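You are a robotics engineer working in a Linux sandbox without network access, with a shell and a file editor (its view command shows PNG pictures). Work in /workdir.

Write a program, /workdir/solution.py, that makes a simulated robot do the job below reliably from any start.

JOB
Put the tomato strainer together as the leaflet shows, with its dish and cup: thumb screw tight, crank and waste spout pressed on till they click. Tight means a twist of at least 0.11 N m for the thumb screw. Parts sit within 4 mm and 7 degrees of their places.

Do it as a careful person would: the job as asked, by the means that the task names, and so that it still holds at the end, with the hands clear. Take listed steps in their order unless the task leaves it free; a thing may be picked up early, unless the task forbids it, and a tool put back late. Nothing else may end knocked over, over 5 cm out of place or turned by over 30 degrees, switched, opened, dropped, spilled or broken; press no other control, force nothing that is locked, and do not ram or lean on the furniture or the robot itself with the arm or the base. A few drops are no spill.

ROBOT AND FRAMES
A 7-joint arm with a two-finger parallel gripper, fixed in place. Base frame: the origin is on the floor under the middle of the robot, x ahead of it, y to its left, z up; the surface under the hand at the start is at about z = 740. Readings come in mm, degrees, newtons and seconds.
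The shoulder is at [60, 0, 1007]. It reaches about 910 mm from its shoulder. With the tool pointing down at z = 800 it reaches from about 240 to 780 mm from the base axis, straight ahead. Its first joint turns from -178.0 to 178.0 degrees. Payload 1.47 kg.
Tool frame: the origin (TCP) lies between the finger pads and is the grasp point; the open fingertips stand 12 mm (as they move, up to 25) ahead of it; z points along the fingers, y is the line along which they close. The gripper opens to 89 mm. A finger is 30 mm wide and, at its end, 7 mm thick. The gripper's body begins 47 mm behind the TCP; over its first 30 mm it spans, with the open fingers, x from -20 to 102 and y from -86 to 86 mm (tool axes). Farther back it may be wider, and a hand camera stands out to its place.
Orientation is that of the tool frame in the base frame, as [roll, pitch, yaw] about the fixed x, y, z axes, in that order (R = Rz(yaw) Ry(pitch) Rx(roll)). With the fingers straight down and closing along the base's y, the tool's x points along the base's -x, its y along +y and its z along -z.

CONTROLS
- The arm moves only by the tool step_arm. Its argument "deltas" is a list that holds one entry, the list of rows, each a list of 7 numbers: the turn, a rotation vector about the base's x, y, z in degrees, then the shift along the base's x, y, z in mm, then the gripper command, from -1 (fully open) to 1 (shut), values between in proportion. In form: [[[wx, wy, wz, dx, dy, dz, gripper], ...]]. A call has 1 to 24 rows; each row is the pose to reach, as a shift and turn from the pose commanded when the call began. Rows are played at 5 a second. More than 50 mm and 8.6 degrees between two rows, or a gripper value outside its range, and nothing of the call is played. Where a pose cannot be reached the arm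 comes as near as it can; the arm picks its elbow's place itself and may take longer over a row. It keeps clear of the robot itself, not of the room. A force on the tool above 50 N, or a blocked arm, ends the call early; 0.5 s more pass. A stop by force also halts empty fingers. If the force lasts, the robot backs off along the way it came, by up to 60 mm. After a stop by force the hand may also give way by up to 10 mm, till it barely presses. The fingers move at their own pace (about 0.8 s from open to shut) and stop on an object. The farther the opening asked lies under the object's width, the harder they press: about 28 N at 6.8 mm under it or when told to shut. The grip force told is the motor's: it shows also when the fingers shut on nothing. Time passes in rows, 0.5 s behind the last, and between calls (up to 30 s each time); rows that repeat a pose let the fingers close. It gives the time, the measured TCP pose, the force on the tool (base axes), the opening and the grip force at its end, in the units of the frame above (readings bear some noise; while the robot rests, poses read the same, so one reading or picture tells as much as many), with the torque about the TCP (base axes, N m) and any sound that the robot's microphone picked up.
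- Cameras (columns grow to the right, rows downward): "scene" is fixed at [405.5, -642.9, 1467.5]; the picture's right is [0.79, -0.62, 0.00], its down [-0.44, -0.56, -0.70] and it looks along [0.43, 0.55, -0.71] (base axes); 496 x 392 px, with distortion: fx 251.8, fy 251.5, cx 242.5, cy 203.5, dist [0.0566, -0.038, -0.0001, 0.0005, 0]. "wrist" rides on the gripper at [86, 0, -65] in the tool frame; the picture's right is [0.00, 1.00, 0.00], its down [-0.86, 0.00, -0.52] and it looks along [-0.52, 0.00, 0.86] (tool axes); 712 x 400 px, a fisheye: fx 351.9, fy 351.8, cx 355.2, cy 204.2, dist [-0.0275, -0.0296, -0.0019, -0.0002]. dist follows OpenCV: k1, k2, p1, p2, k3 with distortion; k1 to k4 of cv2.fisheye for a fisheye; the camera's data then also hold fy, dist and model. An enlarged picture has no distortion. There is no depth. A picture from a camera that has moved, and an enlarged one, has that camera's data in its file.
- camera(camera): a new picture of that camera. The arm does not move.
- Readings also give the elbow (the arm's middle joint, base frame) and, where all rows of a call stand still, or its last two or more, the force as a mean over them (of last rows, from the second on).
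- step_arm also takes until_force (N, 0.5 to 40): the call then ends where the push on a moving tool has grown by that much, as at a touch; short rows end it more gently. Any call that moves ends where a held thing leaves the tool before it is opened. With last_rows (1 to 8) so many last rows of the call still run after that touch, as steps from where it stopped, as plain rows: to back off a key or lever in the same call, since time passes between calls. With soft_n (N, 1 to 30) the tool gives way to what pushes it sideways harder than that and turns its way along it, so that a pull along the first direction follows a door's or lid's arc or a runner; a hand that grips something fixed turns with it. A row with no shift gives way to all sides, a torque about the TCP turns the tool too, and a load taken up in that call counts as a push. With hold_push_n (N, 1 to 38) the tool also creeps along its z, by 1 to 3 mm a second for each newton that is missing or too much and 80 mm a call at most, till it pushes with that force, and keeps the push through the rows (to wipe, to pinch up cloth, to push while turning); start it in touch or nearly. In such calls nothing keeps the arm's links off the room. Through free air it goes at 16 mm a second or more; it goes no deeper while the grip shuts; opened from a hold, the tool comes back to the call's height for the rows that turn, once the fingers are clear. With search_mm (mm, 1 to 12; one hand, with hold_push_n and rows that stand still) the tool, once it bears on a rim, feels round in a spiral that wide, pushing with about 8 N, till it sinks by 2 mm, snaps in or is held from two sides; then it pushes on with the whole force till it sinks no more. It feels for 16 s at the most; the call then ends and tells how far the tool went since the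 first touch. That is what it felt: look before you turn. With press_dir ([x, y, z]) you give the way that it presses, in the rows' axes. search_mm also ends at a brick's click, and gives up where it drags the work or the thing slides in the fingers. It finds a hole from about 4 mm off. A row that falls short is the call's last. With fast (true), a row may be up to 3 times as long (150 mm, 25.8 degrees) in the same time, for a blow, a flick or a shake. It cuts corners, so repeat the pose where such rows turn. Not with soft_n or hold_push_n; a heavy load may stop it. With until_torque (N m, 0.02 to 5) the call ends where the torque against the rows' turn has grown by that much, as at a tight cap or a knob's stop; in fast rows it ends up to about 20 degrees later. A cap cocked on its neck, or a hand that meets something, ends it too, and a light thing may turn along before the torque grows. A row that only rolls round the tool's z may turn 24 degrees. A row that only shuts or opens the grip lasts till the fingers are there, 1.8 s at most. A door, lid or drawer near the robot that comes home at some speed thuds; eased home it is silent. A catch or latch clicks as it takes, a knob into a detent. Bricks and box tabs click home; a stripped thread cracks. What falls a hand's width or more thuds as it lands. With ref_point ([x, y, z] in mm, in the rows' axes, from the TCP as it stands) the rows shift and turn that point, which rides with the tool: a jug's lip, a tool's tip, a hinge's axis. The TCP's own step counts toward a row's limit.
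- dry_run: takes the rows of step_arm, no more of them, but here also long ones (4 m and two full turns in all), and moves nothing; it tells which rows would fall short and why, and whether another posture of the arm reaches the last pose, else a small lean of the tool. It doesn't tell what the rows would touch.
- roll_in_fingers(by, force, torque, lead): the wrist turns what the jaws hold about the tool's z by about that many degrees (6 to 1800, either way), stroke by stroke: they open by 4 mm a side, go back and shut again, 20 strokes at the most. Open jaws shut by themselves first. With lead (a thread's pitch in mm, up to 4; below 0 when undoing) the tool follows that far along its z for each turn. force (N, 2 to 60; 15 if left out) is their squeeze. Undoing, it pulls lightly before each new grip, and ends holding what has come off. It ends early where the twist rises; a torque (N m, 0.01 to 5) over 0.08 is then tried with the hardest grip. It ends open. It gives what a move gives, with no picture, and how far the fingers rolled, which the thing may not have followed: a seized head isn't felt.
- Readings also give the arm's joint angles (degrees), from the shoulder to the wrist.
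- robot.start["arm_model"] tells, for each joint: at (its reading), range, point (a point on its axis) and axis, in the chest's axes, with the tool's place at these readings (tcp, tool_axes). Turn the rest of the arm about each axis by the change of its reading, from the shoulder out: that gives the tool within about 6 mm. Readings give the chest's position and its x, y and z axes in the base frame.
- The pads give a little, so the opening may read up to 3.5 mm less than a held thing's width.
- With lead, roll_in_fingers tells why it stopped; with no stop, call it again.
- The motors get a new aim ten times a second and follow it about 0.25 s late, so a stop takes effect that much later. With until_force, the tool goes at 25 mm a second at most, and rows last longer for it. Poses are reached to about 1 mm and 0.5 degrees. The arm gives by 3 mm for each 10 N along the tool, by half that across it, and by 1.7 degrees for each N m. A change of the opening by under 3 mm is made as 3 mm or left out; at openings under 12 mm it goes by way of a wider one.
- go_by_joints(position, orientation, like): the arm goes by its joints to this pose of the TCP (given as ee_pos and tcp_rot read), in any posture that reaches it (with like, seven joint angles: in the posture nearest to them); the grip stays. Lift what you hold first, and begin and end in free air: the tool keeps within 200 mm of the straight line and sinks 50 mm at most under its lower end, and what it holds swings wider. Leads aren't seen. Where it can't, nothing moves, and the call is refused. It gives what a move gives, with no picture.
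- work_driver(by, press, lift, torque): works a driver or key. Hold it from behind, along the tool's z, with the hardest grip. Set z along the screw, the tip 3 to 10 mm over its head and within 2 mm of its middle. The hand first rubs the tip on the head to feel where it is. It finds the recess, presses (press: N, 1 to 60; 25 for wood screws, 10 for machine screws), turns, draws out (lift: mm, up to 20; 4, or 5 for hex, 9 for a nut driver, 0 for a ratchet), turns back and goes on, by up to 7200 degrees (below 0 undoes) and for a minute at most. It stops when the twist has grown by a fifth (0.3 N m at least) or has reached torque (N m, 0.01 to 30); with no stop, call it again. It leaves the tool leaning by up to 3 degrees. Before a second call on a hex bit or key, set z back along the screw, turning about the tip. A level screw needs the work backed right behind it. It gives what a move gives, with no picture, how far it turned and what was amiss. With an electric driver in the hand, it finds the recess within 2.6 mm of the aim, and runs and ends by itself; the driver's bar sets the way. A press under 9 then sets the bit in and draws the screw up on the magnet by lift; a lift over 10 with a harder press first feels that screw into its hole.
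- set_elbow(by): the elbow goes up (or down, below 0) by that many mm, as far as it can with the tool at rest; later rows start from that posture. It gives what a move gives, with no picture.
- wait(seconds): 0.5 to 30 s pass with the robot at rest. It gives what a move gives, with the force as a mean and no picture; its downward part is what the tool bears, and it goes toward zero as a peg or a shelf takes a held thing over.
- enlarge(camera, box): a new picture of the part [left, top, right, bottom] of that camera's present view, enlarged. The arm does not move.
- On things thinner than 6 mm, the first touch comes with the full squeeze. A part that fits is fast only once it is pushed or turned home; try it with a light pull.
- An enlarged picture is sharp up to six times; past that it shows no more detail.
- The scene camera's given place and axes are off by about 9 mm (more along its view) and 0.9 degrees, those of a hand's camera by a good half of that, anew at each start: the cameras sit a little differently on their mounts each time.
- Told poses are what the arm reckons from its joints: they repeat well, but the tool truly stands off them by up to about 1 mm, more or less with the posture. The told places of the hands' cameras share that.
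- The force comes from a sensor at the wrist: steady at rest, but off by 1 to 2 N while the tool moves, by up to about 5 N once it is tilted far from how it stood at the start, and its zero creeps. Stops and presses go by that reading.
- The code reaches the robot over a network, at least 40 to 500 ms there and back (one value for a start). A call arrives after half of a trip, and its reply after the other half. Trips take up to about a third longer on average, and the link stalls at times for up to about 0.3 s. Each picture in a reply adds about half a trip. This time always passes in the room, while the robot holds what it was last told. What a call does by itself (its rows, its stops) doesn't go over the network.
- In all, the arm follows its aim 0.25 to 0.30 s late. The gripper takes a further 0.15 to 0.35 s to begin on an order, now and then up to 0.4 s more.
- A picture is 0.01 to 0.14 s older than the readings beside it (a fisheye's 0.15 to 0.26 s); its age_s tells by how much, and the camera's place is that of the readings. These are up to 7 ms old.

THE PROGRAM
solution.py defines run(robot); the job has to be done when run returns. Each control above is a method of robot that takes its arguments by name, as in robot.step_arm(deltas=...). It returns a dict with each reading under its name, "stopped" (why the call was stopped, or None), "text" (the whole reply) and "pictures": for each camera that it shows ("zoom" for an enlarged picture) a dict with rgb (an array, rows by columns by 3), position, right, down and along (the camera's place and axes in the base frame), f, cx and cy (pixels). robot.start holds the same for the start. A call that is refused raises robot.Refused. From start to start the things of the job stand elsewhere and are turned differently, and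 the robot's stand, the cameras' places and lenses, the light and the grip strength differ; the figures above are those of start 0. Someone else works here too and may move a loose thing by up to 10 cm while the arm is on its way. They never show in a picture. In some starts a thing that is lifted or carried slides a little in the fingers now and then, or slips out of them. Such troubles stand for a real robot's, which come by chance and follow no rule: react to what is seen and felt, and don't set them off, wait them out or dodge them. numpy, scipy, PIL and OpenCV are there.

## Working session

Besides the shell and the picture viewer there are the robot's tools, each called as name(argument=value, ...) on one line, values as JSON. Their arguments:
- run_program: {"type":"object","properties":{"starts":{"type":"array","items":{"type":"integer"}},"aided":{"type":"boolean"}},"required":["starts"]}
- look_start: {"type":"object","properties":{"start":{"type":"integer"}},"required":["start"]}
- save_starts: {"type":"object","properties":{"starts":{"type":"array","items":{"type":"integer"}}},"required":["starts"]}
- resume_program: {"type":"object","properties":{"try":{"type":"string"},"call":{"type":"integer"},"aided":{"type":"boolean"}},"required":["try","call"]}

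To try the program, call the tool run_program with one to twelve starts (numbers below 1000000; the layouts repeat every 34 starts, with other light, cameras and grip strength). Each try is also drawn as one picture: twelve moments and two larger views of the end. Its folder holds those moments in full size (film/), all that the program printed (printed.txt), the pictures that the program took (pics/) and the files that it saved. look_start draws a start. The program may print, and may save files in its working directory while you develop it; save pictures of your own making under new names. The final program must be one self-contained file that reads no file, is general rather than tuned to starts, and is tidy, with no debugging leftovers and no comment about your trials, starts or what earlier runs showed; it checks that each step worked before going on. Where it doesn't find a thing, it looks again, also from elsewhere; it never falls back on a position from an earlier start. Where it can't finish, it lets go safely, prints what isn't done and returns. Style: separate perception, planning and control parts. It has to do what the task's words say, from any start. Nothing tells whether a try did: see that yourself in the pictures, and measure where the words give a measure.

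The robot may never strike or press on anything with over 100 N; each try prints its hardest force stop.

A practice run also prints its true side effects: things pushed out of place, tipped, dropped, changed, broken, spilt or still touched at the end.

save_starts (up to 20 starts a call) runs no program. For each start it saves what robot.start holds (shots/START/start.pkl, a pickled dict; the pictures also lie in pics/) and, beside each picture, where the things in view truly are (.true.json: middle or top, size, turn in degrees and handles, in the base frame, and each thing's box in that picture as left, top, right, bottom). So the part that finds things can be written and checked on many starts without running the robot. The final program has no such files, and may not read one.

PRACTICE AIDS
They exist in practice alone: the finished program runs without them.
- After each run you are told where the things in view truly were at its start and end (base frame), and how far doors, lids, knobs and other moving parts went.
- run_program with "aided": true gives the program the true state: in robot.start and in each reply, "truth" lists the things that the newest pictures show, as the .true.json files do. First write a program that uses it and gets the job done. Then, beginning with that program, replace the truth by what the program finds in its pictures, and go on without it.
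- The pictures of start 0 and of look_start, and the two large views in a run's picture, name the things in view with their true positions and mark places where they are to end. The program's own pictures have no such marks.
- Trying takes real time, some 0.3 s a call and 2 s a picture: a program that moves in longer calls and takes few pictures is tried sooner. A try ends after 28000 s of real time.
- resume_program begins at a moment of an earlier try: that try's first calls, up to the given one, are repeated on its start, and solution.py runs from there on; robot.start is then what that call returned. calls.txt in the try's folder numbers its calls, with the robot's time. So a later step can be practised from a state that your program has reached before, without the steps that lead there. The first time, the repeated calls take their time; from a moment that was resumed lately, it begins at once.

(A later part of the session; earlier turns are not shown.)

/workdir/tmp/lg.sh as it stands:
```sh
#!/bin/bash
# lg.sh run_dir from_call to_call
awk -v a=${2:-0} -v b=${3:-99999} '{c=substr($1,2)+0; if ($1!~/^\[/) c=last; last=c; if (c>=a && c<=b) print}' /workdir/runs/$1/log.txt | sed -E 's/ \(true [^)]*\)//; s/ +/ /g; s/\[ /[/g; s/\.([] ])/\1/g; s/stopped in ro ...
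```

run_program(starts=[0,1,2,3,7], aided=true)

```text
start 0: the program ran to its end; ended at 807 s after 357 calls; force stops 0; side effects: none; picture: runs/022_start0/film.png
truly, at the start (base frame, mm): pulp dish middle [632.0, -317.0, 761.0], turned -166.0 degrees; skins cup middle [684.0, -179.0, 766.0], turned 142.0 degrees; strainer auger middle [466.0, 24.0, 787.0], turned -84.0 degrees; strainer screen middle [488.0, -188.0, 786.0], turned -84.0 degrees; shaft bushing middle [451.0, 181.0, 786.0], turned -84.0 degrees; strainer hopper middle [690.0, 402.0, 784.0], turned 4.0 degrees; strainer plunger middle [647.0, 278.0, 804.0], turned 173.0 degrees; thumb screw middle [529.0, 583.0, 752.0], turned -28.0 degrees; strainer crank middle [482.0, 343.0, 751.0], turned -173.0 degrees; waste spout middle [500.0, -313.0, 786.0], turned -111.0 degrees; drying rest middle [476.0, -72.0, 763.0], turned -84.0 degrees
truly, at the end (base frame, mm): pulp dish middle [670.0, 46.0, 775.0], turned -90.0 degrees; skins cup middle [670.0, -42.0, 780.0], turned 127.0 degrees; strainer screen middle [670.0, 64.0, 843.0], turned 131.0 degrees; shaft bushing middle [670.0, 213.0, 844.0], turned 111.0 degrees; strainer hopper middle [670.0, 171.0, 923.0], turned -64.0 degrees; strainer plunger middle [670.0, 171.0, 941.0], turned 159.0 degrees; thumb screw middle [670.0, 107.0, 888.0], turned -150.0 degrees; strainer crank middle [671.0, 260.0, 810.0], turned 179.0 degrees; waste spout middle [670.0, -4.0, 841.0], turned 24.0 degrees; drying rest middle [476.0, -72.0, 763.0], turned -84.0 degrees
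Trying again: the screw is not yet where it should be.
The strainer is put together.

start 1: the program ran to its end; ended at 730 s after 329 calls; force stops 0; side effects: none; picture: runs/022_start1/film.png
truly, at the start (base frame, mm): pulp dish middle [576.0, -297.0, 761.0], turned 93.0 degrees; skins cup middle [706.0, -237.0, 766.0], turned 78.0 degrees; strainer auger middle [468.0, 41.0, 787.0], turned -91.0 degrees; strainer screen middle [464.0, -172.0, 786.0], turned -91.0 degrees; shaft bushing middle [470.0, 199.0, 786.0], turned -91.0 degrees; strainer hopper middle [847.0, 288.0, 784.0], turned -150.0 degrees; strainer plunger middle [650.0, 327.0, 804.0], turned -28.0 degrees; thumb screw middle [530.0, 590.0, 752.0], turned 23.0 degrees; strainer crank middle [487.0, 284.0, 751.0], turned -175.0 degrees; waste spout middle [462.0, -297.0, 786.0], turned -117.0 degrees; drying rest middle [466.0, -55.0, 763.0], turned -91.0 degrees
truly, at the end (base frame, mm): pulp dish middle [669.0, 46.0, 775.0], turned 89.0 degrees; skins cup middle [670.0, -42.0, 780.0], turned 26.0 degrees; strainer screen middle [670.0, 64.0, 843.0], turned 146.0 degrees; shaft bushing middle [670.0, 212.0, 844.0], turned 157.0 degrees; strainer hopper middle [670.0, 169.0, 923.0], turned -168.0 degrees; strainer plunger middle [671.0, 170.0, 941.0], turned -44.0 degrees; thumb screw middle [670.0, 107.0, 888.0], turned -164.0 degrees; strainer crank middle [671.0, 259.0, 810.0], turned 178.0 degrees; waste spout middle [670.0, -4.0, 841.0], turned 103.0 degrees; drying rest middle [467.0, -55.0, 763.0], turned -91.0 degrees
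The strainer is put together.

start 2: the program ran to its end; ended at 839 s after 374 calls; force stops 0; side effects: none; picture: runs/022_start2/film.png
truly, at the start (base frame, mm): pulp dish middle [599.0, -318.0, 761.0], turned 87.0 degrees; skins cup middle [457.0, -328.0, 766.0], turned -38.0 degrees; strainer auger middle [475.0, 138.0, 787.0], turned -92.0 degrees; strainer screen middle [466.0, -75.0, 786.0], turned -92.0 degrees; shaft bushing middle [481.0, 296.0, 786.0], turned -92.0 degrees; strainer hopper middle [739.0, 200.0, 784.0], turned 38.0 degrees; strainer plunger middle [754.0, 434.0, 804.0], turned -58.0 degrees; thumb screw middle [687.0, 327.0, 752.0], turned -67.0 degrees; strainer crank middle [555.0, 432.0, 751.0], turned 179.0 degrees; waste spout middle [461.0, -200.0, 786.0], turned -119.0 degrees; drying rest middle [471.0, 42.0, 763.0], turned -92.0 degrees
truly, at the end (base frame, mm): pulp dish middle [621.0, 97.0, 775.0], turned 90.0 degrees; skins cup middle [620.0, 8.0, 780.0], turned 51.0 degrees; strainer screen middle [620.0, 114.0, 843.0], turned 30.0 degrees; shaft bushing middle [620.0, 262.0, 844.0], turned 29.0 degrees; strainer hopper middle [620.0, 219.0, 923.0], turned 57.0 degrees; strainer plunger middle [575.0, 451.0, 804.0], turned -72.0 degrees; thumb screw middle [620.0, 157.0, 888.0], turned -161.0 degrees; strainer crank middle [621.0, 309.0, 810.0], turned 178.0 degrees; waste spout middle [620.0, 46.0, 841.0], turned 42.0 degrees; drying rest middle [471.0, 42.0, 763.0], turned -92.0 degrees
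solution.py:1542: UserWarning: Gimbal lock detected. Setting third angle to zero since it is not possible to uniquely determine all angles.
  self.go(self.planner.vantage(self.eyes.mount, target, distance, facing, lean))
Trying again: the spout is not yet where it should be.
Trying again: the arm finds no way.
Trying again: the arm finds no way.
Trying again: the arm finds no way.
Trying again: the arm finds no way.
Trying again: the arm finds no way.
Trying again: the arm finds no way.
Trying again: the arm finds no way.
Not done: plunger.

start 3: the program ran to its end; ended at 804 s after 347 calls; force stops 0; side effects: none; picture: runs/022_start3/film.png
truly, at the start (base frame, mm): pulp dish middle [537.0, -316.0, 761.0], turned -171.0 degrees; skins cup middle [656.0, 27.0, 766.0], turned -140.0 degrees; strainer auger middle [362.0, 73.0, 787.0], turned -91.0 degrees; strainer screen middle [359.0, -140.0, 786.0], turned -91.0 degrees; shaft bushing middle [364.0, 231.0, 786.0], turned -91.0 degrees; strainer hopper middle [715.0, 408.0, 784.0], turned -155.0 degrees; strainer plunger middle [574.0, 368.0, 804.0], turned -11.0 degrees; thumb screw middle [534.0, 543.0, 752.0], turned -147.0 degrees; strainer crank middle [478.0, 346.0, 751.0], turned -165.0 degrees; waste spout middle [357.0, -265.0, 786.0], turned -117.0 degrees
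truly, at the end (base frame, mm): pulp dish middle [520.0, 96.0, 775.0], turned 90.0 degrees; skins cup middle [521.0, 7.0, 780.0], turned -80.0 degrees; strainer auger middle [520.0, 177.0, 844.0], turned 0.0 degrees; strainer screen middle [520.0, 113.0, 844.0], turned 174.0 degrees; shaft bushing middle [520.0, 261.0, 844.0], turned 179.0 degrees; strainer hopper middle [715.0, 408.0, 784.0], turned -155.0 degrees; strainer plunger middle [351.0, 377.0, 804.0], turned -1.0 degrees; thumb screw middle [520.0, 157.0, 888.0], turned -145.0 degrees; strainer crank middle [519.0, 308.0, 810.0], turned 2.0 degrees; waste spout middle [357.0, -265.0, 786.0], turned -91.0 degrees; drying rest middle [360.0, -23.0, 763.0], turned -91.0 degrees
Trying again: the screw is not yet where it should be.
Trying again: the bushing is not yet where it should be.
Trying again: the bushing is not yet where it should be.
Trying again: the bushing is not yet where it should be.
Trying again: the bushing slipped out of the fingers.
Trying again: the arm finds no way.
Trying again: the arm finds no way.
Trying again: the arm finds no way.
Trying again: the arm finds no way.
Trying again: the arm finds no way.
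Trying again: the arm finds no way.
Trying again: the arm finds no way.
Not done: spout, hopper, plunger.

start 7: the program ran to its end; ended at 843 s after 353 calls; force stops 0; side effects: none; picture: runs/022_start7/film.png
truly, at the start (base frame, mm): pulp dish middle [647.0, -261.0, 761.0], turned -136.0 degrees; skins cup middle [527.0, -444.0, 766.0], turned 66.0 degrees; strainer auger middle [480.0, -1.0, 787.0], turned -89.0 degrees; strainer screen middle [483.0, -214.0, 786.0], turned -89.0 degrees; shaft bushing middle [478.0, 157.0, 786.0], turned -90.0 degrees; strainer hopper middle [764.0, 126.0, 784.0], turned 18.0 degrees; strainer plunger middle [666.0, 270.0, 804.0], turned -69.0 degrees; thumb screw middle [646.0, 412.0, 752.0], turned -148.0 degrees; strainer crank middle [489.0, 292.0, 751.0], turned 161.0 degrees; waste spout middle [484.0, -339.0, 786.0], turned -116.0 degrees; peg block middle [500.0, 422.0, 752.0], turned -90.0 degrees; drying rest middle [481.0, -97.0, 763.0], turned -89.0 degrees
truly, at the end (base frame, mm): pulp dish middle [669.0, -4.0, 775.0], turned -90.0 degrees; skins cup middle [671.0, -92.0, 780.0], turned 31.0 degrees; strainer screen middle [670.0, 14.0, 844.0], turned 68.0 degrees; shaft bushing middle [670.0, 162.0, 844.0], turned 116.0 degrees; strainer hopper middle [651.0, -400.0, 784.0], turned -17.0 degrees; strainer plunger middle [625.0, 350.0, 804.0], turned -66.0 degrees; thumb screw middle [670.0, 57.0, 888.0], turned -142.0 degrees; strainer crank middle [671.0, 209.0, 810.0], turned 179.0 degrees; waste spout middle [671.0, -54.0, 842.0], turned 61.0 degrees; drying rest middle [482.0, -97.0, 763.0], turned -89.0 degrees
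Trying again: the screw is not yet where it should be.
Trying again: the crank is not where it was.
Trying again: the arm finds no way.
Trying again: the arm finds no way.
Trying again: the arm finds no way.
Trying again: the arm finds no way.
Trying again: the arm finds no way.
Trying again: the arm finds no way.
Trying again: the arm finds no way.
Not done: hopper, plunger.
```

```bash
cd /workdir && for s in 2 3 7; do echo "== $s"; grep -m3 -B2 "NO ROUTE" runs/022_start$s/log.txt | cut -c1-190 | head -6; done; tmp/lg.sh 022_start3 | grep -A40 "STEP fit bushing" | grep -v "stand from" | head -42; tmp/lg.sh 022_start2 | grep -A22 "STEP fit spout"| grep -v "stand from"
```

```text
== 2
[349 803s]   took plunger gap 31.1 23.0
[351 804s]    held plunger q=0.98 gap 31.1 change [ 0.9 -0.2 -0.6 -0.3 -0.  -0.2] err [ 0.2 -0.8  1.5] (true [754.0, 435.0, 849.0] -58.0/0)
[351 804s]    NO ROUTE True [751. 432. 922.] lean 35>44 face 43 -> [ 617.  218. 1130.] lean 35>16 face 15 40 40
[351 804s]    NO ROUTE False [751. 432. 922.] lean 35>44 face 43 -> [ 617.  218. 1130.] lean 35>16 face 15 40 40
[351 804s]    NO ROUTE True [751. 432. 922.] lean 35>44 face 43 -> [ 617.  218. 1130.] lean 35>16 face 15 40 40
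== 3
[343 786s] PRINT The crank is in its place.
[343 786s] STEP fit spout cpu 60
[343 786s]    NO ROUTE True [520. 335. 885.] lean 15>-89 face 90 -> [387. 110. 882.] lean 75>-0 face -0 29 40
[343 786s]    NO ROUTE False [520. 335. 885.] lean 15>-89 face 90 -> [387. 110. 882.] lean 75>-0 face -0 29 40
[343 786s]    NO ROUTE True [520. 335. 885.] lean 15>-89 face 90 -> [387. 110. 882.] lean 75>-0 face -0 29 40
== 7
[328 801s]   took hopper gap 6.4 27.4
[330 802s]    held hopper q=0.85 gap 6.4 change [-0.9  0.4  0.2  0.3 -0.  -0. ] err [-0.3  0.3 -0.5] (true [763.0, 125.0, 829.0] 19.0/0)
[330 802s]    NO ROUTE True [742.  74. 878.] lean 0>130 face -23 -> [ 685.   66. 1019.] lean 0>-140 face 15 9 30
[330 802s]    NO ROUTE False [742.  74. 878.] lean 0>130 face -23 -> [ 685.   66. 1019.] lean 0>-140 face 15 9 30
[330 802s]    NO ROUTE True [742.  74. 878.] lean 0>130 face -23 -> [ 685.   66. 1019.] lean 0>-140 face 15 9 30
[207 538s] STEP fit bushing cpu 42
[207 538s] grasp bushing cost 47 #0 [369 248 805] lean 15>179 face 89
[213 547s] lying bushing q=0.89 moved [0.5 -0.8 0.3] 0deg err [0.4 -0.6 0.2]
[213 547s] grasp bushing cost 47 #0 [370 247 805] lean 15>180 face 89
[217 556s] took bushing gap 29.7 3.8
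[219 557s] held bushing q=0.92 gap 29.7 change [2.9 0.3 -1.6 0.4 -1.2 0.3] err [0.8 1.2 1.8]
[225 565s] laying bushing [488 483 777] lean 1>30 face 30
[228 574s] step_arm row 12: force [] F [-0.3 -0.2 0.3] gap 29.7
[230 578s] PRINT Trying again: the bushing is not yet where it should be.
[230 578s] grasp bushing cost 17 #0 [490 484 777] lean 0>-150 face 30
[234 582s] lying bushing q=0.89 moved [-2 -1 -1.8] 0deg err [0.2 -0.9 0.6]
[234 582s] grasp bushing cost 18 #0 [488 483 775] lean 0>-150 face 30
[238 591s] took bushing gap 29.7 2.9
[240 592s] held bushing q=0.80 gap 29.7 change [2.7 0.3 -1.9 0.3 -0.9 -0.1] err [2.6 -0 2 ]
[240 592s] laying bushing [487 482 774] lean 1>30 face 30
[243 600s] step_arm row 10: force [] F [-0.1 -0.2 0.2] gap 29.7
[245 604s] PRINT Trying again: the bushing is not yet where it should be.
[245 604s] grasp bushing cost 17 #0 [490 483 777] lean 0>-150 face 30
[249 608s] lying bushing q=0.89 moved [-1.7 -1.2 -1.7] 0deg err [0.4 -1.5 0.8]
[249 608s] grasp bushing cost 18 #0 [488 482 775] lean 0>-150 face 30
[253 617s] took bushing gap 29.7 2.7
[255 618s] held bushing q=0.80 gap 29.7 change [2.9 0.1 -2 0.2 -1.1 0 ] err [3.3 0.4 2.7]
[255 618s] laying bushing [482 488 774] lean 1>60 face 60
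[258 626s] step_arm row 11: force [] F [-0.2 -0.5 0.4] gap 29.7
[260 630s] PRINT Trying again: the bushing is not yet where it should be.
[260 630s] grasp bushing cost 17 #0 [483 490 777] lean 0>-120 face 60
[264 634s] lying bushing q=0.88 moved [-0.9 -2.1 -2 ] 0deg err [0.7 -1 0.7]
[264 634s] grasp bushing cost 17 #0 [482 488 775] lean 0>-120 face 60
[268 643s] step_arm row 2: the held thing left the tool; the commanded pose is now the measured one [] F [0.2 -0.3 0 ] gap 28.4
[268 643s] took bushing gap 28.4 0.0
[270 644s] PRINT Trying again: the bushing slipped out of the fingers.
[270 644s] search bushing [473.5 472.3 769.3]
[286 669s] lying bushing q=0.85 moved [-0.9 -1.1 -0.8] 0deg err [0.7 -1.4 0.2]
[286 669s] lying bushing q=0.10 moved [1.7 -0.8 -0.6] 7deg err [5.2 3.9 30.5]
[286 669s] lying bushing q=0.85 moved [0.1 -0.3 -0.8] 0deg err [0.7 -1.4 0.2]
[286 669s] lying bushing q=0.20 moved [1.8 2.7 -21.5] 180deg err [2.5 1.3 -5 ]
[286 669s] lying bushing q=0.21 moved [0.4 0.4 -0.6] 0deg err [2.7 1.8 -5.1]
[286 669s] lying bushing q=0.85 moved [0.1 -0.3 -0.3] 1deg err [0.7 -1.4 0.2]
[286 669s] lying bushing q=0.85 moved [-0.2 0.3 0.6] 0deg err [0.7 -1.4 0.1]
[286 669s] anyhow bushing q=0.86 z [0.49, 0.87, -0.0] err [0.7 -1.4 0.2]
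[244 619s] STEP fit spout cpu 36
[252 634s] seated screen q=0.65 offsets [3 0.3 0.8] in stand [53 -0.3 105.2] err [0.3 -0.7 1.4]
[252 634s] grasp spout cost 16 #0 [462 -200 802] lean 0>-137 face -92
[256 642s] lying spout q=0.99 moved [0.2 -1.8 1 ] 0deg err [0.9 0.2 1 ]
[256 642s] grasp spout cost 16 #0 [462 -202 803] lean 0>88 face -92
[260 652s] took spout gap 36.0 23.3
[262 653s] held spout q=0.97 gap 36.0 change [-0.3 -0.2 -0.2 -0 0.2 0.1] err [1.2 0 1 ]
[270 664s] held spout q=0.97 gap 36.0 change [-0 -0 0 -0 0.1 0.1] err [0.4 0.6 0.1]
[271 671s] step_arm None ['heard: snap'] F [-1.4 -3.8 -0.1] gap 36.0
[271 671s] push spout True short by -2.0 [621 42 861] lean 1>90 face -90 F [-1.4 -3.8 -0.1] gap 36.0 j [2 24 2 103 -0 53 94]
[275 676s] seated spout q=1.00 offsets [-1.8 2.4 1.5] in stand [149.2 0.4 102.6] err [0.3 0.2 1.4]
[280 684s] seated spout q=0.86 offsets [-2.5 3.9 1.5] in stand [148.5 0.3 101 ] err [0.3 0.9 -0.2]
[285 691s] seated spout q=0.90 offsets [-2.4 3.6 1.7] in stand [148.6 -0.3 101.7] err [-0.2 0.7 0.3]
[285 691s] PRINT Trying again: the spout is not yet where it should be.
[293 706s] seated screen q=0.69 offsets [2.6 1.1 2 ] in stand [52.6 0.1 105.6] err [0.2 -1.3 1.4]
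[293 706s] grasp spout cost 15 #0 [620 44 857] lean 2>90 face -90
[297 714s] lying spout q=0.99 moved [0.8 -0.1 0.5] 0deg err [0.5 0.6 0.9]
[297 714s] grasp spout cost 16 #0 [620 44 858] lean 2>90 face -90
[300 721s] took spout gap 36.0 22.9
[302 723s] held spout q=0.98 gap 36.0 change [0.5 -0.2 -0.1 -0 0.1 0.2] err [0.6 0 0.9]
[303 725s] step_arm None ['heard: pop'] F [-0.4 -0.1 0.6] gap 35.6
```

View /workdir/runs/022_start0/film.png

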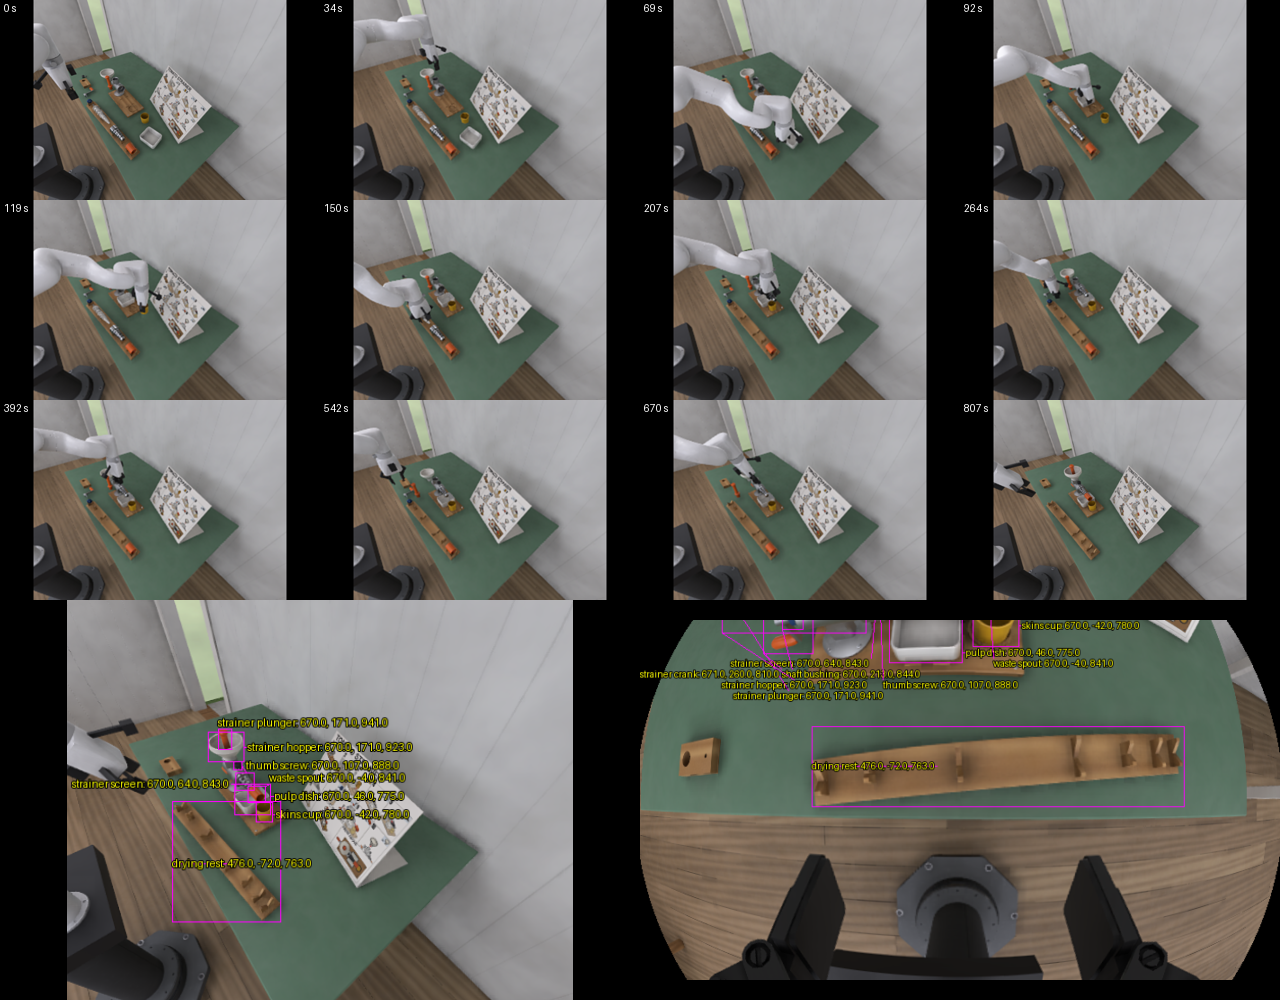

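```bash
cd /workdir; wc -l src/*; cat build.sh
```

```text
  108 src/00_head.py
  215 src/10_shapes.py
   83 src/15_parts.py
  119 src/17_arm.py
   88 src/18_steps.py
  175 src/20_view.py
  242 src/25_find.py
   31 src/30_paths.py
  124 src/32_room.py
  162 src/35_plan.py
   83 src/40_arm.py
   53 src/45_eyes.py
  189 src/50_hand.py
  307 src/60_job.py
 1979 total
#!/bin/bash
# usage: build.sh [extra files appended]
cd /workdir; cat src/*.py "$@" > solution.py; python3 -m py_compile solution.py
```

```bash
cd /workdir; cat src/00_head.py src/17_arm.py src/18_steps.py
```

```text
"""Puts the tomato strainer together as its leaflet shows.

Order of work: dish, cup, auger, screen, thumb screw, bushing, crank, spout,
hopper, plunger.  Lengths are in mm, angles in degrees, poses are 4x4 matrices
in the robot's base frame.

Parts of this file: geometry, models, perception, planning, control, the job.
"""
from contextlib import contextmanager
from functools import lru_cache
from itertools import product
from operator import itemgetter

import cv2
import numpy as np
from scipy.ndimage import gaussian_filter1d
from scipy.spatial.transform import Rotation


# =============================================================================
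# Geometry
# =============================================================================

X, Y, Z = np.eye(3)


def unit(v):
    v = np.asarray(v, float)
    return v / np.maximum(np.linalg.norm(v, axis=-1, keepdims=True), 1e-12)


def norm(v):
    return float(np.linalg.norm(v))


def rot(vector):
    """Rotation matrix of a rotation vector in degrees."""
    return Rotation.from_rotvec(np.array(vector, float), degrees=True).as_matrix()


def rotvec(matrix):
    return Rotation.from_matrix(matrix).as_rotvec(degrees=True)


def pose(position=(0, 0, 0), axes=None):
    T = np.eye(4)
    T[:3, 3] = position
    if axes is not None:
        T[:3, :3] = axes
    return T


def inverse(T):
    return pose(-T[:3, :3].T @ T[:3, 3], T[:3, :3].T)


def apply(T, points):
    return np.asarray(points, float) @ T[:3, :3].T + T[:3, 3]


def shifted(T, shift):
    return pose(T[:3, 3] + shift, T[:3, :3])


def turned(T, vector, about):
    """T turned by a rotation vector about the given point."""
    R = rot(vector)
    return pose(np.asarray(about) - R @ about, R) @ T


def axes_from(z, x):
    """Axes with the given z, and with x as near as can be to the given one."""
    z = unit(z)
    y = unit(np.cross(z, x))
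    return np.column_stack([np.cross(y, z), y, z])


def bearing(degrees):
    """Level unit vector with that heading."""
    return rot(Z * degrees)[:, 0]


def heading(v):
    return float(np.degrees(np.arctan2(v[1], v[0])))


def angle_between(a, b):
    return float(np.degrees(np.arccos(np.clip(unit(a) @ unit(b), -1, 1))))


def shortest_turn(a, b):
    """Rotation vector that takes direction a to direction b."""
    return unit(np.cross(a, b)) * angle_between(a, b)


def turn_between(A, B):
    """The angle between two poses' axes."""
    return float(np.degrees(np.arccos(np.clip((np.trace(A[:3, :3].T @ B[:3, :3]) - 1) / 2, -1, 1))))


def is_near(A, B, distance, angle):
    return norm((A - B)[:3, 3]) <= distance and turn_between(A, B) <= angle


def wrapped(degrees):
    return (degrees + 180) % 360 - 180


# =============================================================================
# Models: the arm and its hand
# =============================================================================

SHOULDER = np.array([60.0, 0.0, 1007.0])
UPPER_ARM = np.array([52.5, 0.0, 293.0])
FOREARM = np.array([-77.5, 0.0, 342.5])
WRIST_TO_TCP = np.array([-76.0, 0.0, 247.0])
JOINT_RANGE = np.array([[-175, 175], [-116, 118], [-175, 175], [-3, 181], [-175, 175], [-95, 178], [-175, 175]])
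FULL_OPENING = 88.8


def about(axis, radians):
    """A stack of rotations about one axis."""
    return Rotation.from_rotvec(np.multiply.outer(np.atleast_1d(radians), axis)).as_matrix()


def elbow_and_wrist(joints):
    q = np.radians(np.atleast_2d(joints)).T
    upper = about(Z, q[0]) @ about(Y, q[1]) @ about(Z, q[2])
    elbow = SHOULDER + upper @ UPPER_ARM
    return elbow, elbow + upper @ about(Y, q[3]) @ FOREARM


def tool_pose(joints):
    hand = np.linalg.multi_dot([rot(axis * angle) for axis, angle in zip((Z, Y, Z, Y, Z, Y), joints)])
    return pose(elbow_and_wrist(joints)[1][0] + hand @ WRIST_TO_TCP, hand @ rot(Z * (joints[6] + 180)))


def postures(tool, margin=4.0):
    """All joint angles that reach a tool pose, one for each step of the last joint."""
    q7 = np.radians(np.arange(-172.0, 173.0, 4.0))
    hand = tool[:3, :3] @ about(Z, -q7 - np.pi)
    span = tool[:3, 3] - hand @ WRIST_TO_TCP - SHOULDER
    a, b = norm(UPPER_ARM), norm(FOREARM)
    cosine = ((span ** 2).sum(1) - a * a - b * b) / (2 * a * b)
    q4 = np.arccos(np.clip(cosine, -1, 1)) + np.arctan2(*UPPER_ARM[::2]) - np.arctan2(*FOREARM[::2])
    in_forearm = about(Y, -q4) @ UPPER_ARM + FOREARM
    in_hand = np.einsum('nji,nj->ni', hand, span)
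    ratio = in_forearm[:, 2] / np.hypot(in_hand[:, 0], in_hand[:, 2])
    solvable = (np.abs(cosine) < 0.985) & (np.abs(ratio) < 1)
    found = []
    for side in (1, -1):
        q6 = side * np.arccos(np.clip(ratio, -1, 1)) - np.arctan2(in_hand[:, 0], in_hand[:, 2])
        between = np.einsum('nij,nj->ni', about(Y, q6), in_hand)
        q5 = np.arctan2(in_forearm[:, 1], in_forearm[:, 0]) - np.arctan2(between[:, 1], between[:, 0])
        upper = hand @ about(Y, -q6) @ about(Z, -q5) @ about(Y, -q4)
        for lean in (1, -1):
            q1 = np.arctan2(lean * upper[:, 1, 2], lean * upper[:, 0, 2])
            q2 = lean * np.arccos(np.clip(upper[:, 2, 2], -1, 1))
            q3 = np.arctan2(lean * upper[:, 2, 1], -lean * upper[:, 2, 0])
            found.append(np.column_stack([q1, q2, q3, q4, q5, q6, q7])[solvable])
    q = np.degrees(np.vstack(found))
    q[:, [0, 2, 4]] = wrapped(q[:, [0, 2, 4]])
    q[:, 5] = wrapped(q[:, 5] - 40) + 40
    return q[np.all((q > JOINT_RANGE[:, 0] + margin) & (q < JOINT_RANGE[:, 1] - margin), axis=1)]


def awkwardness(joints):
    """Small for a posture with the elbow up and the joints away from their ends."""
    joints = np.atleast_2d(joints)
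    elbow, wrist = elbow_and_wrist(joints)
    side = unit(np.cross(Z, wrist - SHOULDER))
    up = unit(np.cross(wrist - SHOULDER, side))
    swivel = np.degrees(np.arctan2(((elbow - SHOULDER) * side).sum(1), ((elbow - SHOULDER) * up).sum(1)))
    room = np.minimum(joints - JOINT_RANGE[:, 0], JOINT_RANGE[:, 1] - joints)
    return (np.abs(swivel) + np.maximum(25 - room, 0).sum(1) + np.maximum(60 - joints[:, 3], 0)
            + 0.3 * np.abs(joints[:, 2]) + 0.05 * np.abs(joints[:, 4]))


def best_posture(tool):
    """The handiest joint angles for a tool pose, or None where it is out of reach."""
    found = postures(tool)
    if len(found) == 0:
        return None
    cost = awkwardness(found)
    return found[cost.argmin()] if cost.min() < 90 else None


def nearest_posture(tool, joints):
    found = postures(tool, margin=0)
    return found[np.linalg.norm(found - joints, axis=1).argmin()] if len(found) else None


def fingertip(opening):
    """How far the fingertips stand ahead of the TCP."""
    return float(np.sqrt(53.0 ** 2 - (opening / 2 - 10.5) ** 2)) - 28.5


def hand_shape(opening):
    tip, gap = fingertip(opening), opening / 2
    solids = [Block('pale', (-27, -54, -80), (27, 54, -47), corner=15)]
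    for side in (pose(), pose(axes=rot(Z * 180))):
        solids += [Block('black', (-15.6, gap - 0.2, tip - 41), (15.6, gap + 6.3, tip), side),
                   Block('black', (-8, gap + 6, tip - 41), (8, gap + 13, tip - 9), side),
                   Block('black', (-14, gap, tip - 56), (14, gap + 20, tip - 38), side),
                   Block('black', (-14, gap, tip - 85), (14, gap + 46, tip - 53), side)]
    return Shape(*solids)


BACK_OF_HAND = Shape(Block('pale', (-38, -54, -165), (38, 54, -80), corner=25),
                     Block('pale', (-58, -15, -125), (-35, 15, -82)),
                     Block('black', (36, -12, -135), (100, 12, -95)),
                     Block('black', (75, -20, -106), (116, 20, -62)),
                     rod('pale', (45, -290), (45, -165))).skin(16)


@lru_cache(None)
def hand_skin(opening):
    hand = hand_shape(opening)
    return np.vstack([hand.points, hand.skin(8), BACK_OF_HAND])


def tool_axes(facing, lean=0.0, towards=None):
    """Fingers down with the camera's side facing that heading, then swung up towards a heading."""
    towards = facing if towards is None else towards
    return rot(bearing(towards - 90) * lean) @ axes_from(-Z, bearing(facing))


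# =============================================================================
# Models: how the parts are held, and where they go
# =============================================================================

class Grip:
    """The tool's pose in a part's frame, with the fingers closed on a point of it.

    The fingers close along one direction and reach past the point along another (approach);
    pitch swings the hand about the first.  squeeze is the opening asked for when holding.
    """
    HALF_PAD = 15.0

    def __init__(self, point, closing, approach, width, reach, pitch, cost, squeeze=0.0):
        self.approach, self.width, self.squeeze = approach, width, squeeze
        self.opening = min(width + 20, FULL_OPENING)
        self.cost = cost + 0.25 * abs(pitch)
        z = rot(closing * pitch) @ approach
        x = np.cross(closing, z)
        aside = max(self.HALF_PAD - 0.7 * reach, 0) * min(abs(pitch) / 30, 1)
        depth = (reach - (self.HALF_PAD - aside) * abs(x @ approach)) / (z @ approach)
        self.tool = pose(point + z * (depth - fingertip(width)) - x * aside * np.sign(x @ approach), axes_from(z, x))


def grips(point, closing, approach, width, reach, pitches, costs=(0, 0), **more):
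    """Grips for some pitches, with the camera on the one side and on the other."""
    return [Grip(np.array(point, float), side * closing, approach, width, reach, side * pitch, cost, **more)
            for pitch in pitches for side, cost in zip((1, -1), costs)]


def across(station, width, reach, pitches, costs=(0, 0), **more):
    """Grips across a round part.  A pitch swings the hand to its +z; the first cost is for the camera there."""
    return grips((0, 0, station), Y, -X, width, reach, [-pitch for pitch in pitches], costs, **more)


def from_end(station, end, width, reach, pitches, cost=0, **more):
    """Grips across a round part from its +z or -z end."""
    return grips((0, 0, station), Y, -end * Z, width, reach, pitches, (cost, cost), **more)


GRIPS = {
    'dish': grips((0, 52, 32), Y, -Z, 3.8, 14, (0, 20, -20)) + grips((43, 0, 32), X, -Z, 3.8, 14, (0, 20, -20), (5, 5)),
    'cup': from_end(47, 1, 55, 18, (0, 20, 40, 55)) + across(30, 53, 14, (0, 30, -30), (40, 40)),
    'auger': across(170, 30, 12, (0, 20, 35), (0, 60)) + across(95, 37, 12, (0, 30, -30), (70, 70)),
    'screen': across(62, 38, 10, (0, 20, 35), (0, 60)) + across(80, 34, 10, (45, 60, -30), (50, 70)),
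    'screw': across(31, 24.5, 10, (45, 30, 15, 0, -20, -45)) + grips((0, 0, 19), Z, -X, 38, 10, (0, 30, -30, 45, -45)),
    'bushing': (across(27.5, 31, 4.5, (0,), (0, 60), squeeze=28.5)
                + across(15, 31, 9, (45, 30, 0, -30, -45, -60), (30, 30), squeeze=28.5)
                + from_end(15, -1, 31, 4.5, (0, 45), 40, squeeze=28.5)),
    'crank': [grip for side in (1, -1)
              for grip in grips((35, 0, 21.5), side * Z, side * -Y, 6, 8, (0, 25, -25, 40, -40), (0, 25))],
    'spout': across(27, 36, 8, (0,), (0, 30)) + across(30, 36, 12, (25, 45, 60, -25, -45, -60), (10, 30)),
    'hopper': grips((56, 0, 80), X, -Z, 5, 10, (0, 20, -20, 35, -35, 50, -50)) + from_end(8, -1, 36, 6, (0, 30, 50), 40),
    'plunger': from_end(120, 1, 31.5, 12, (0, 20, 35, 50)) + across(120, 31.5, 11, (30, 0, -30), (20, 20)),
}


class Seat:
    """A part's place in the stand's frame, and the way there.

    out: the direction from which it comes; legs: (distance from its place, mm a row), the first
    being where it is still free; push: the force (N) at which it is taken to have met something.
    """

    def __init__(self, home, out, legs, push, snaps=False):
        self.home, self.out, self.legs, self.push, self.snaps = home, out, legs, push, snaps
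        self.lead = legs[0][0]


def on_axis(x, direction):
    return pose((x, 0, AXIS_HEIGHT), axes_from(direction, -Z))


# In the leaflet's order.
SEATS = {
    'dish': Seat(pose((124, 0, 14)), Z, ((45, 0), (10, 4), (-3, 1.5)), 4),
    'cup': Seat(pose((212, 0, 14)), Z, ((50, 0), (12, 4), (-3, 1.5)), 4),
    'auger': Seat(on_axis(-72, X), X, ((160, 0), (90, 5), (70, 2), (8, 5), (-4, 1.2)), 12),
    'screen': Seat(on_axis(50, X), X, ((118, 0), (32, 5), (15, 1.2), (-5, 1.2)), 12),
    'screw': Seat(pose((BOSS_X, 0, BOSS_TOP - 10)), Z, ((45, 0), (15, 4), (-2, 0.8)), 8),
    'bushing': Seat(on_axis(-31, -X), -X, ((48, 0), (32, 1.5), (12, 3), (-3, 1)), 9),
    'crank': Seat(on_axis(-53, -X), -X, ((27, 0), (13, 1.5), (5, 2), (-4, 1)), 9, snaps=True),
    'spout': Seat(on_axis(148, X), X, ((22, 0), (-4, 1.2)), 12, snaps=True),
    'hopper': Seat(pose((0, 0, THROAT_TOP - 15)), Z, ((45, 0), (20, 4), (-3, 1.2)), 6),
    'plunger': Seat(pose((0, 0, THROAT_TOP - 16)), Z, ((115, 0), (34, 5), (20, 1.5), (7, 3), (-3, 1.2)), 5),
}
SCREW_TRAVEL, SCREW_PITCH, SCREW_TWIST = 6.0, 1.0, 0.2
```

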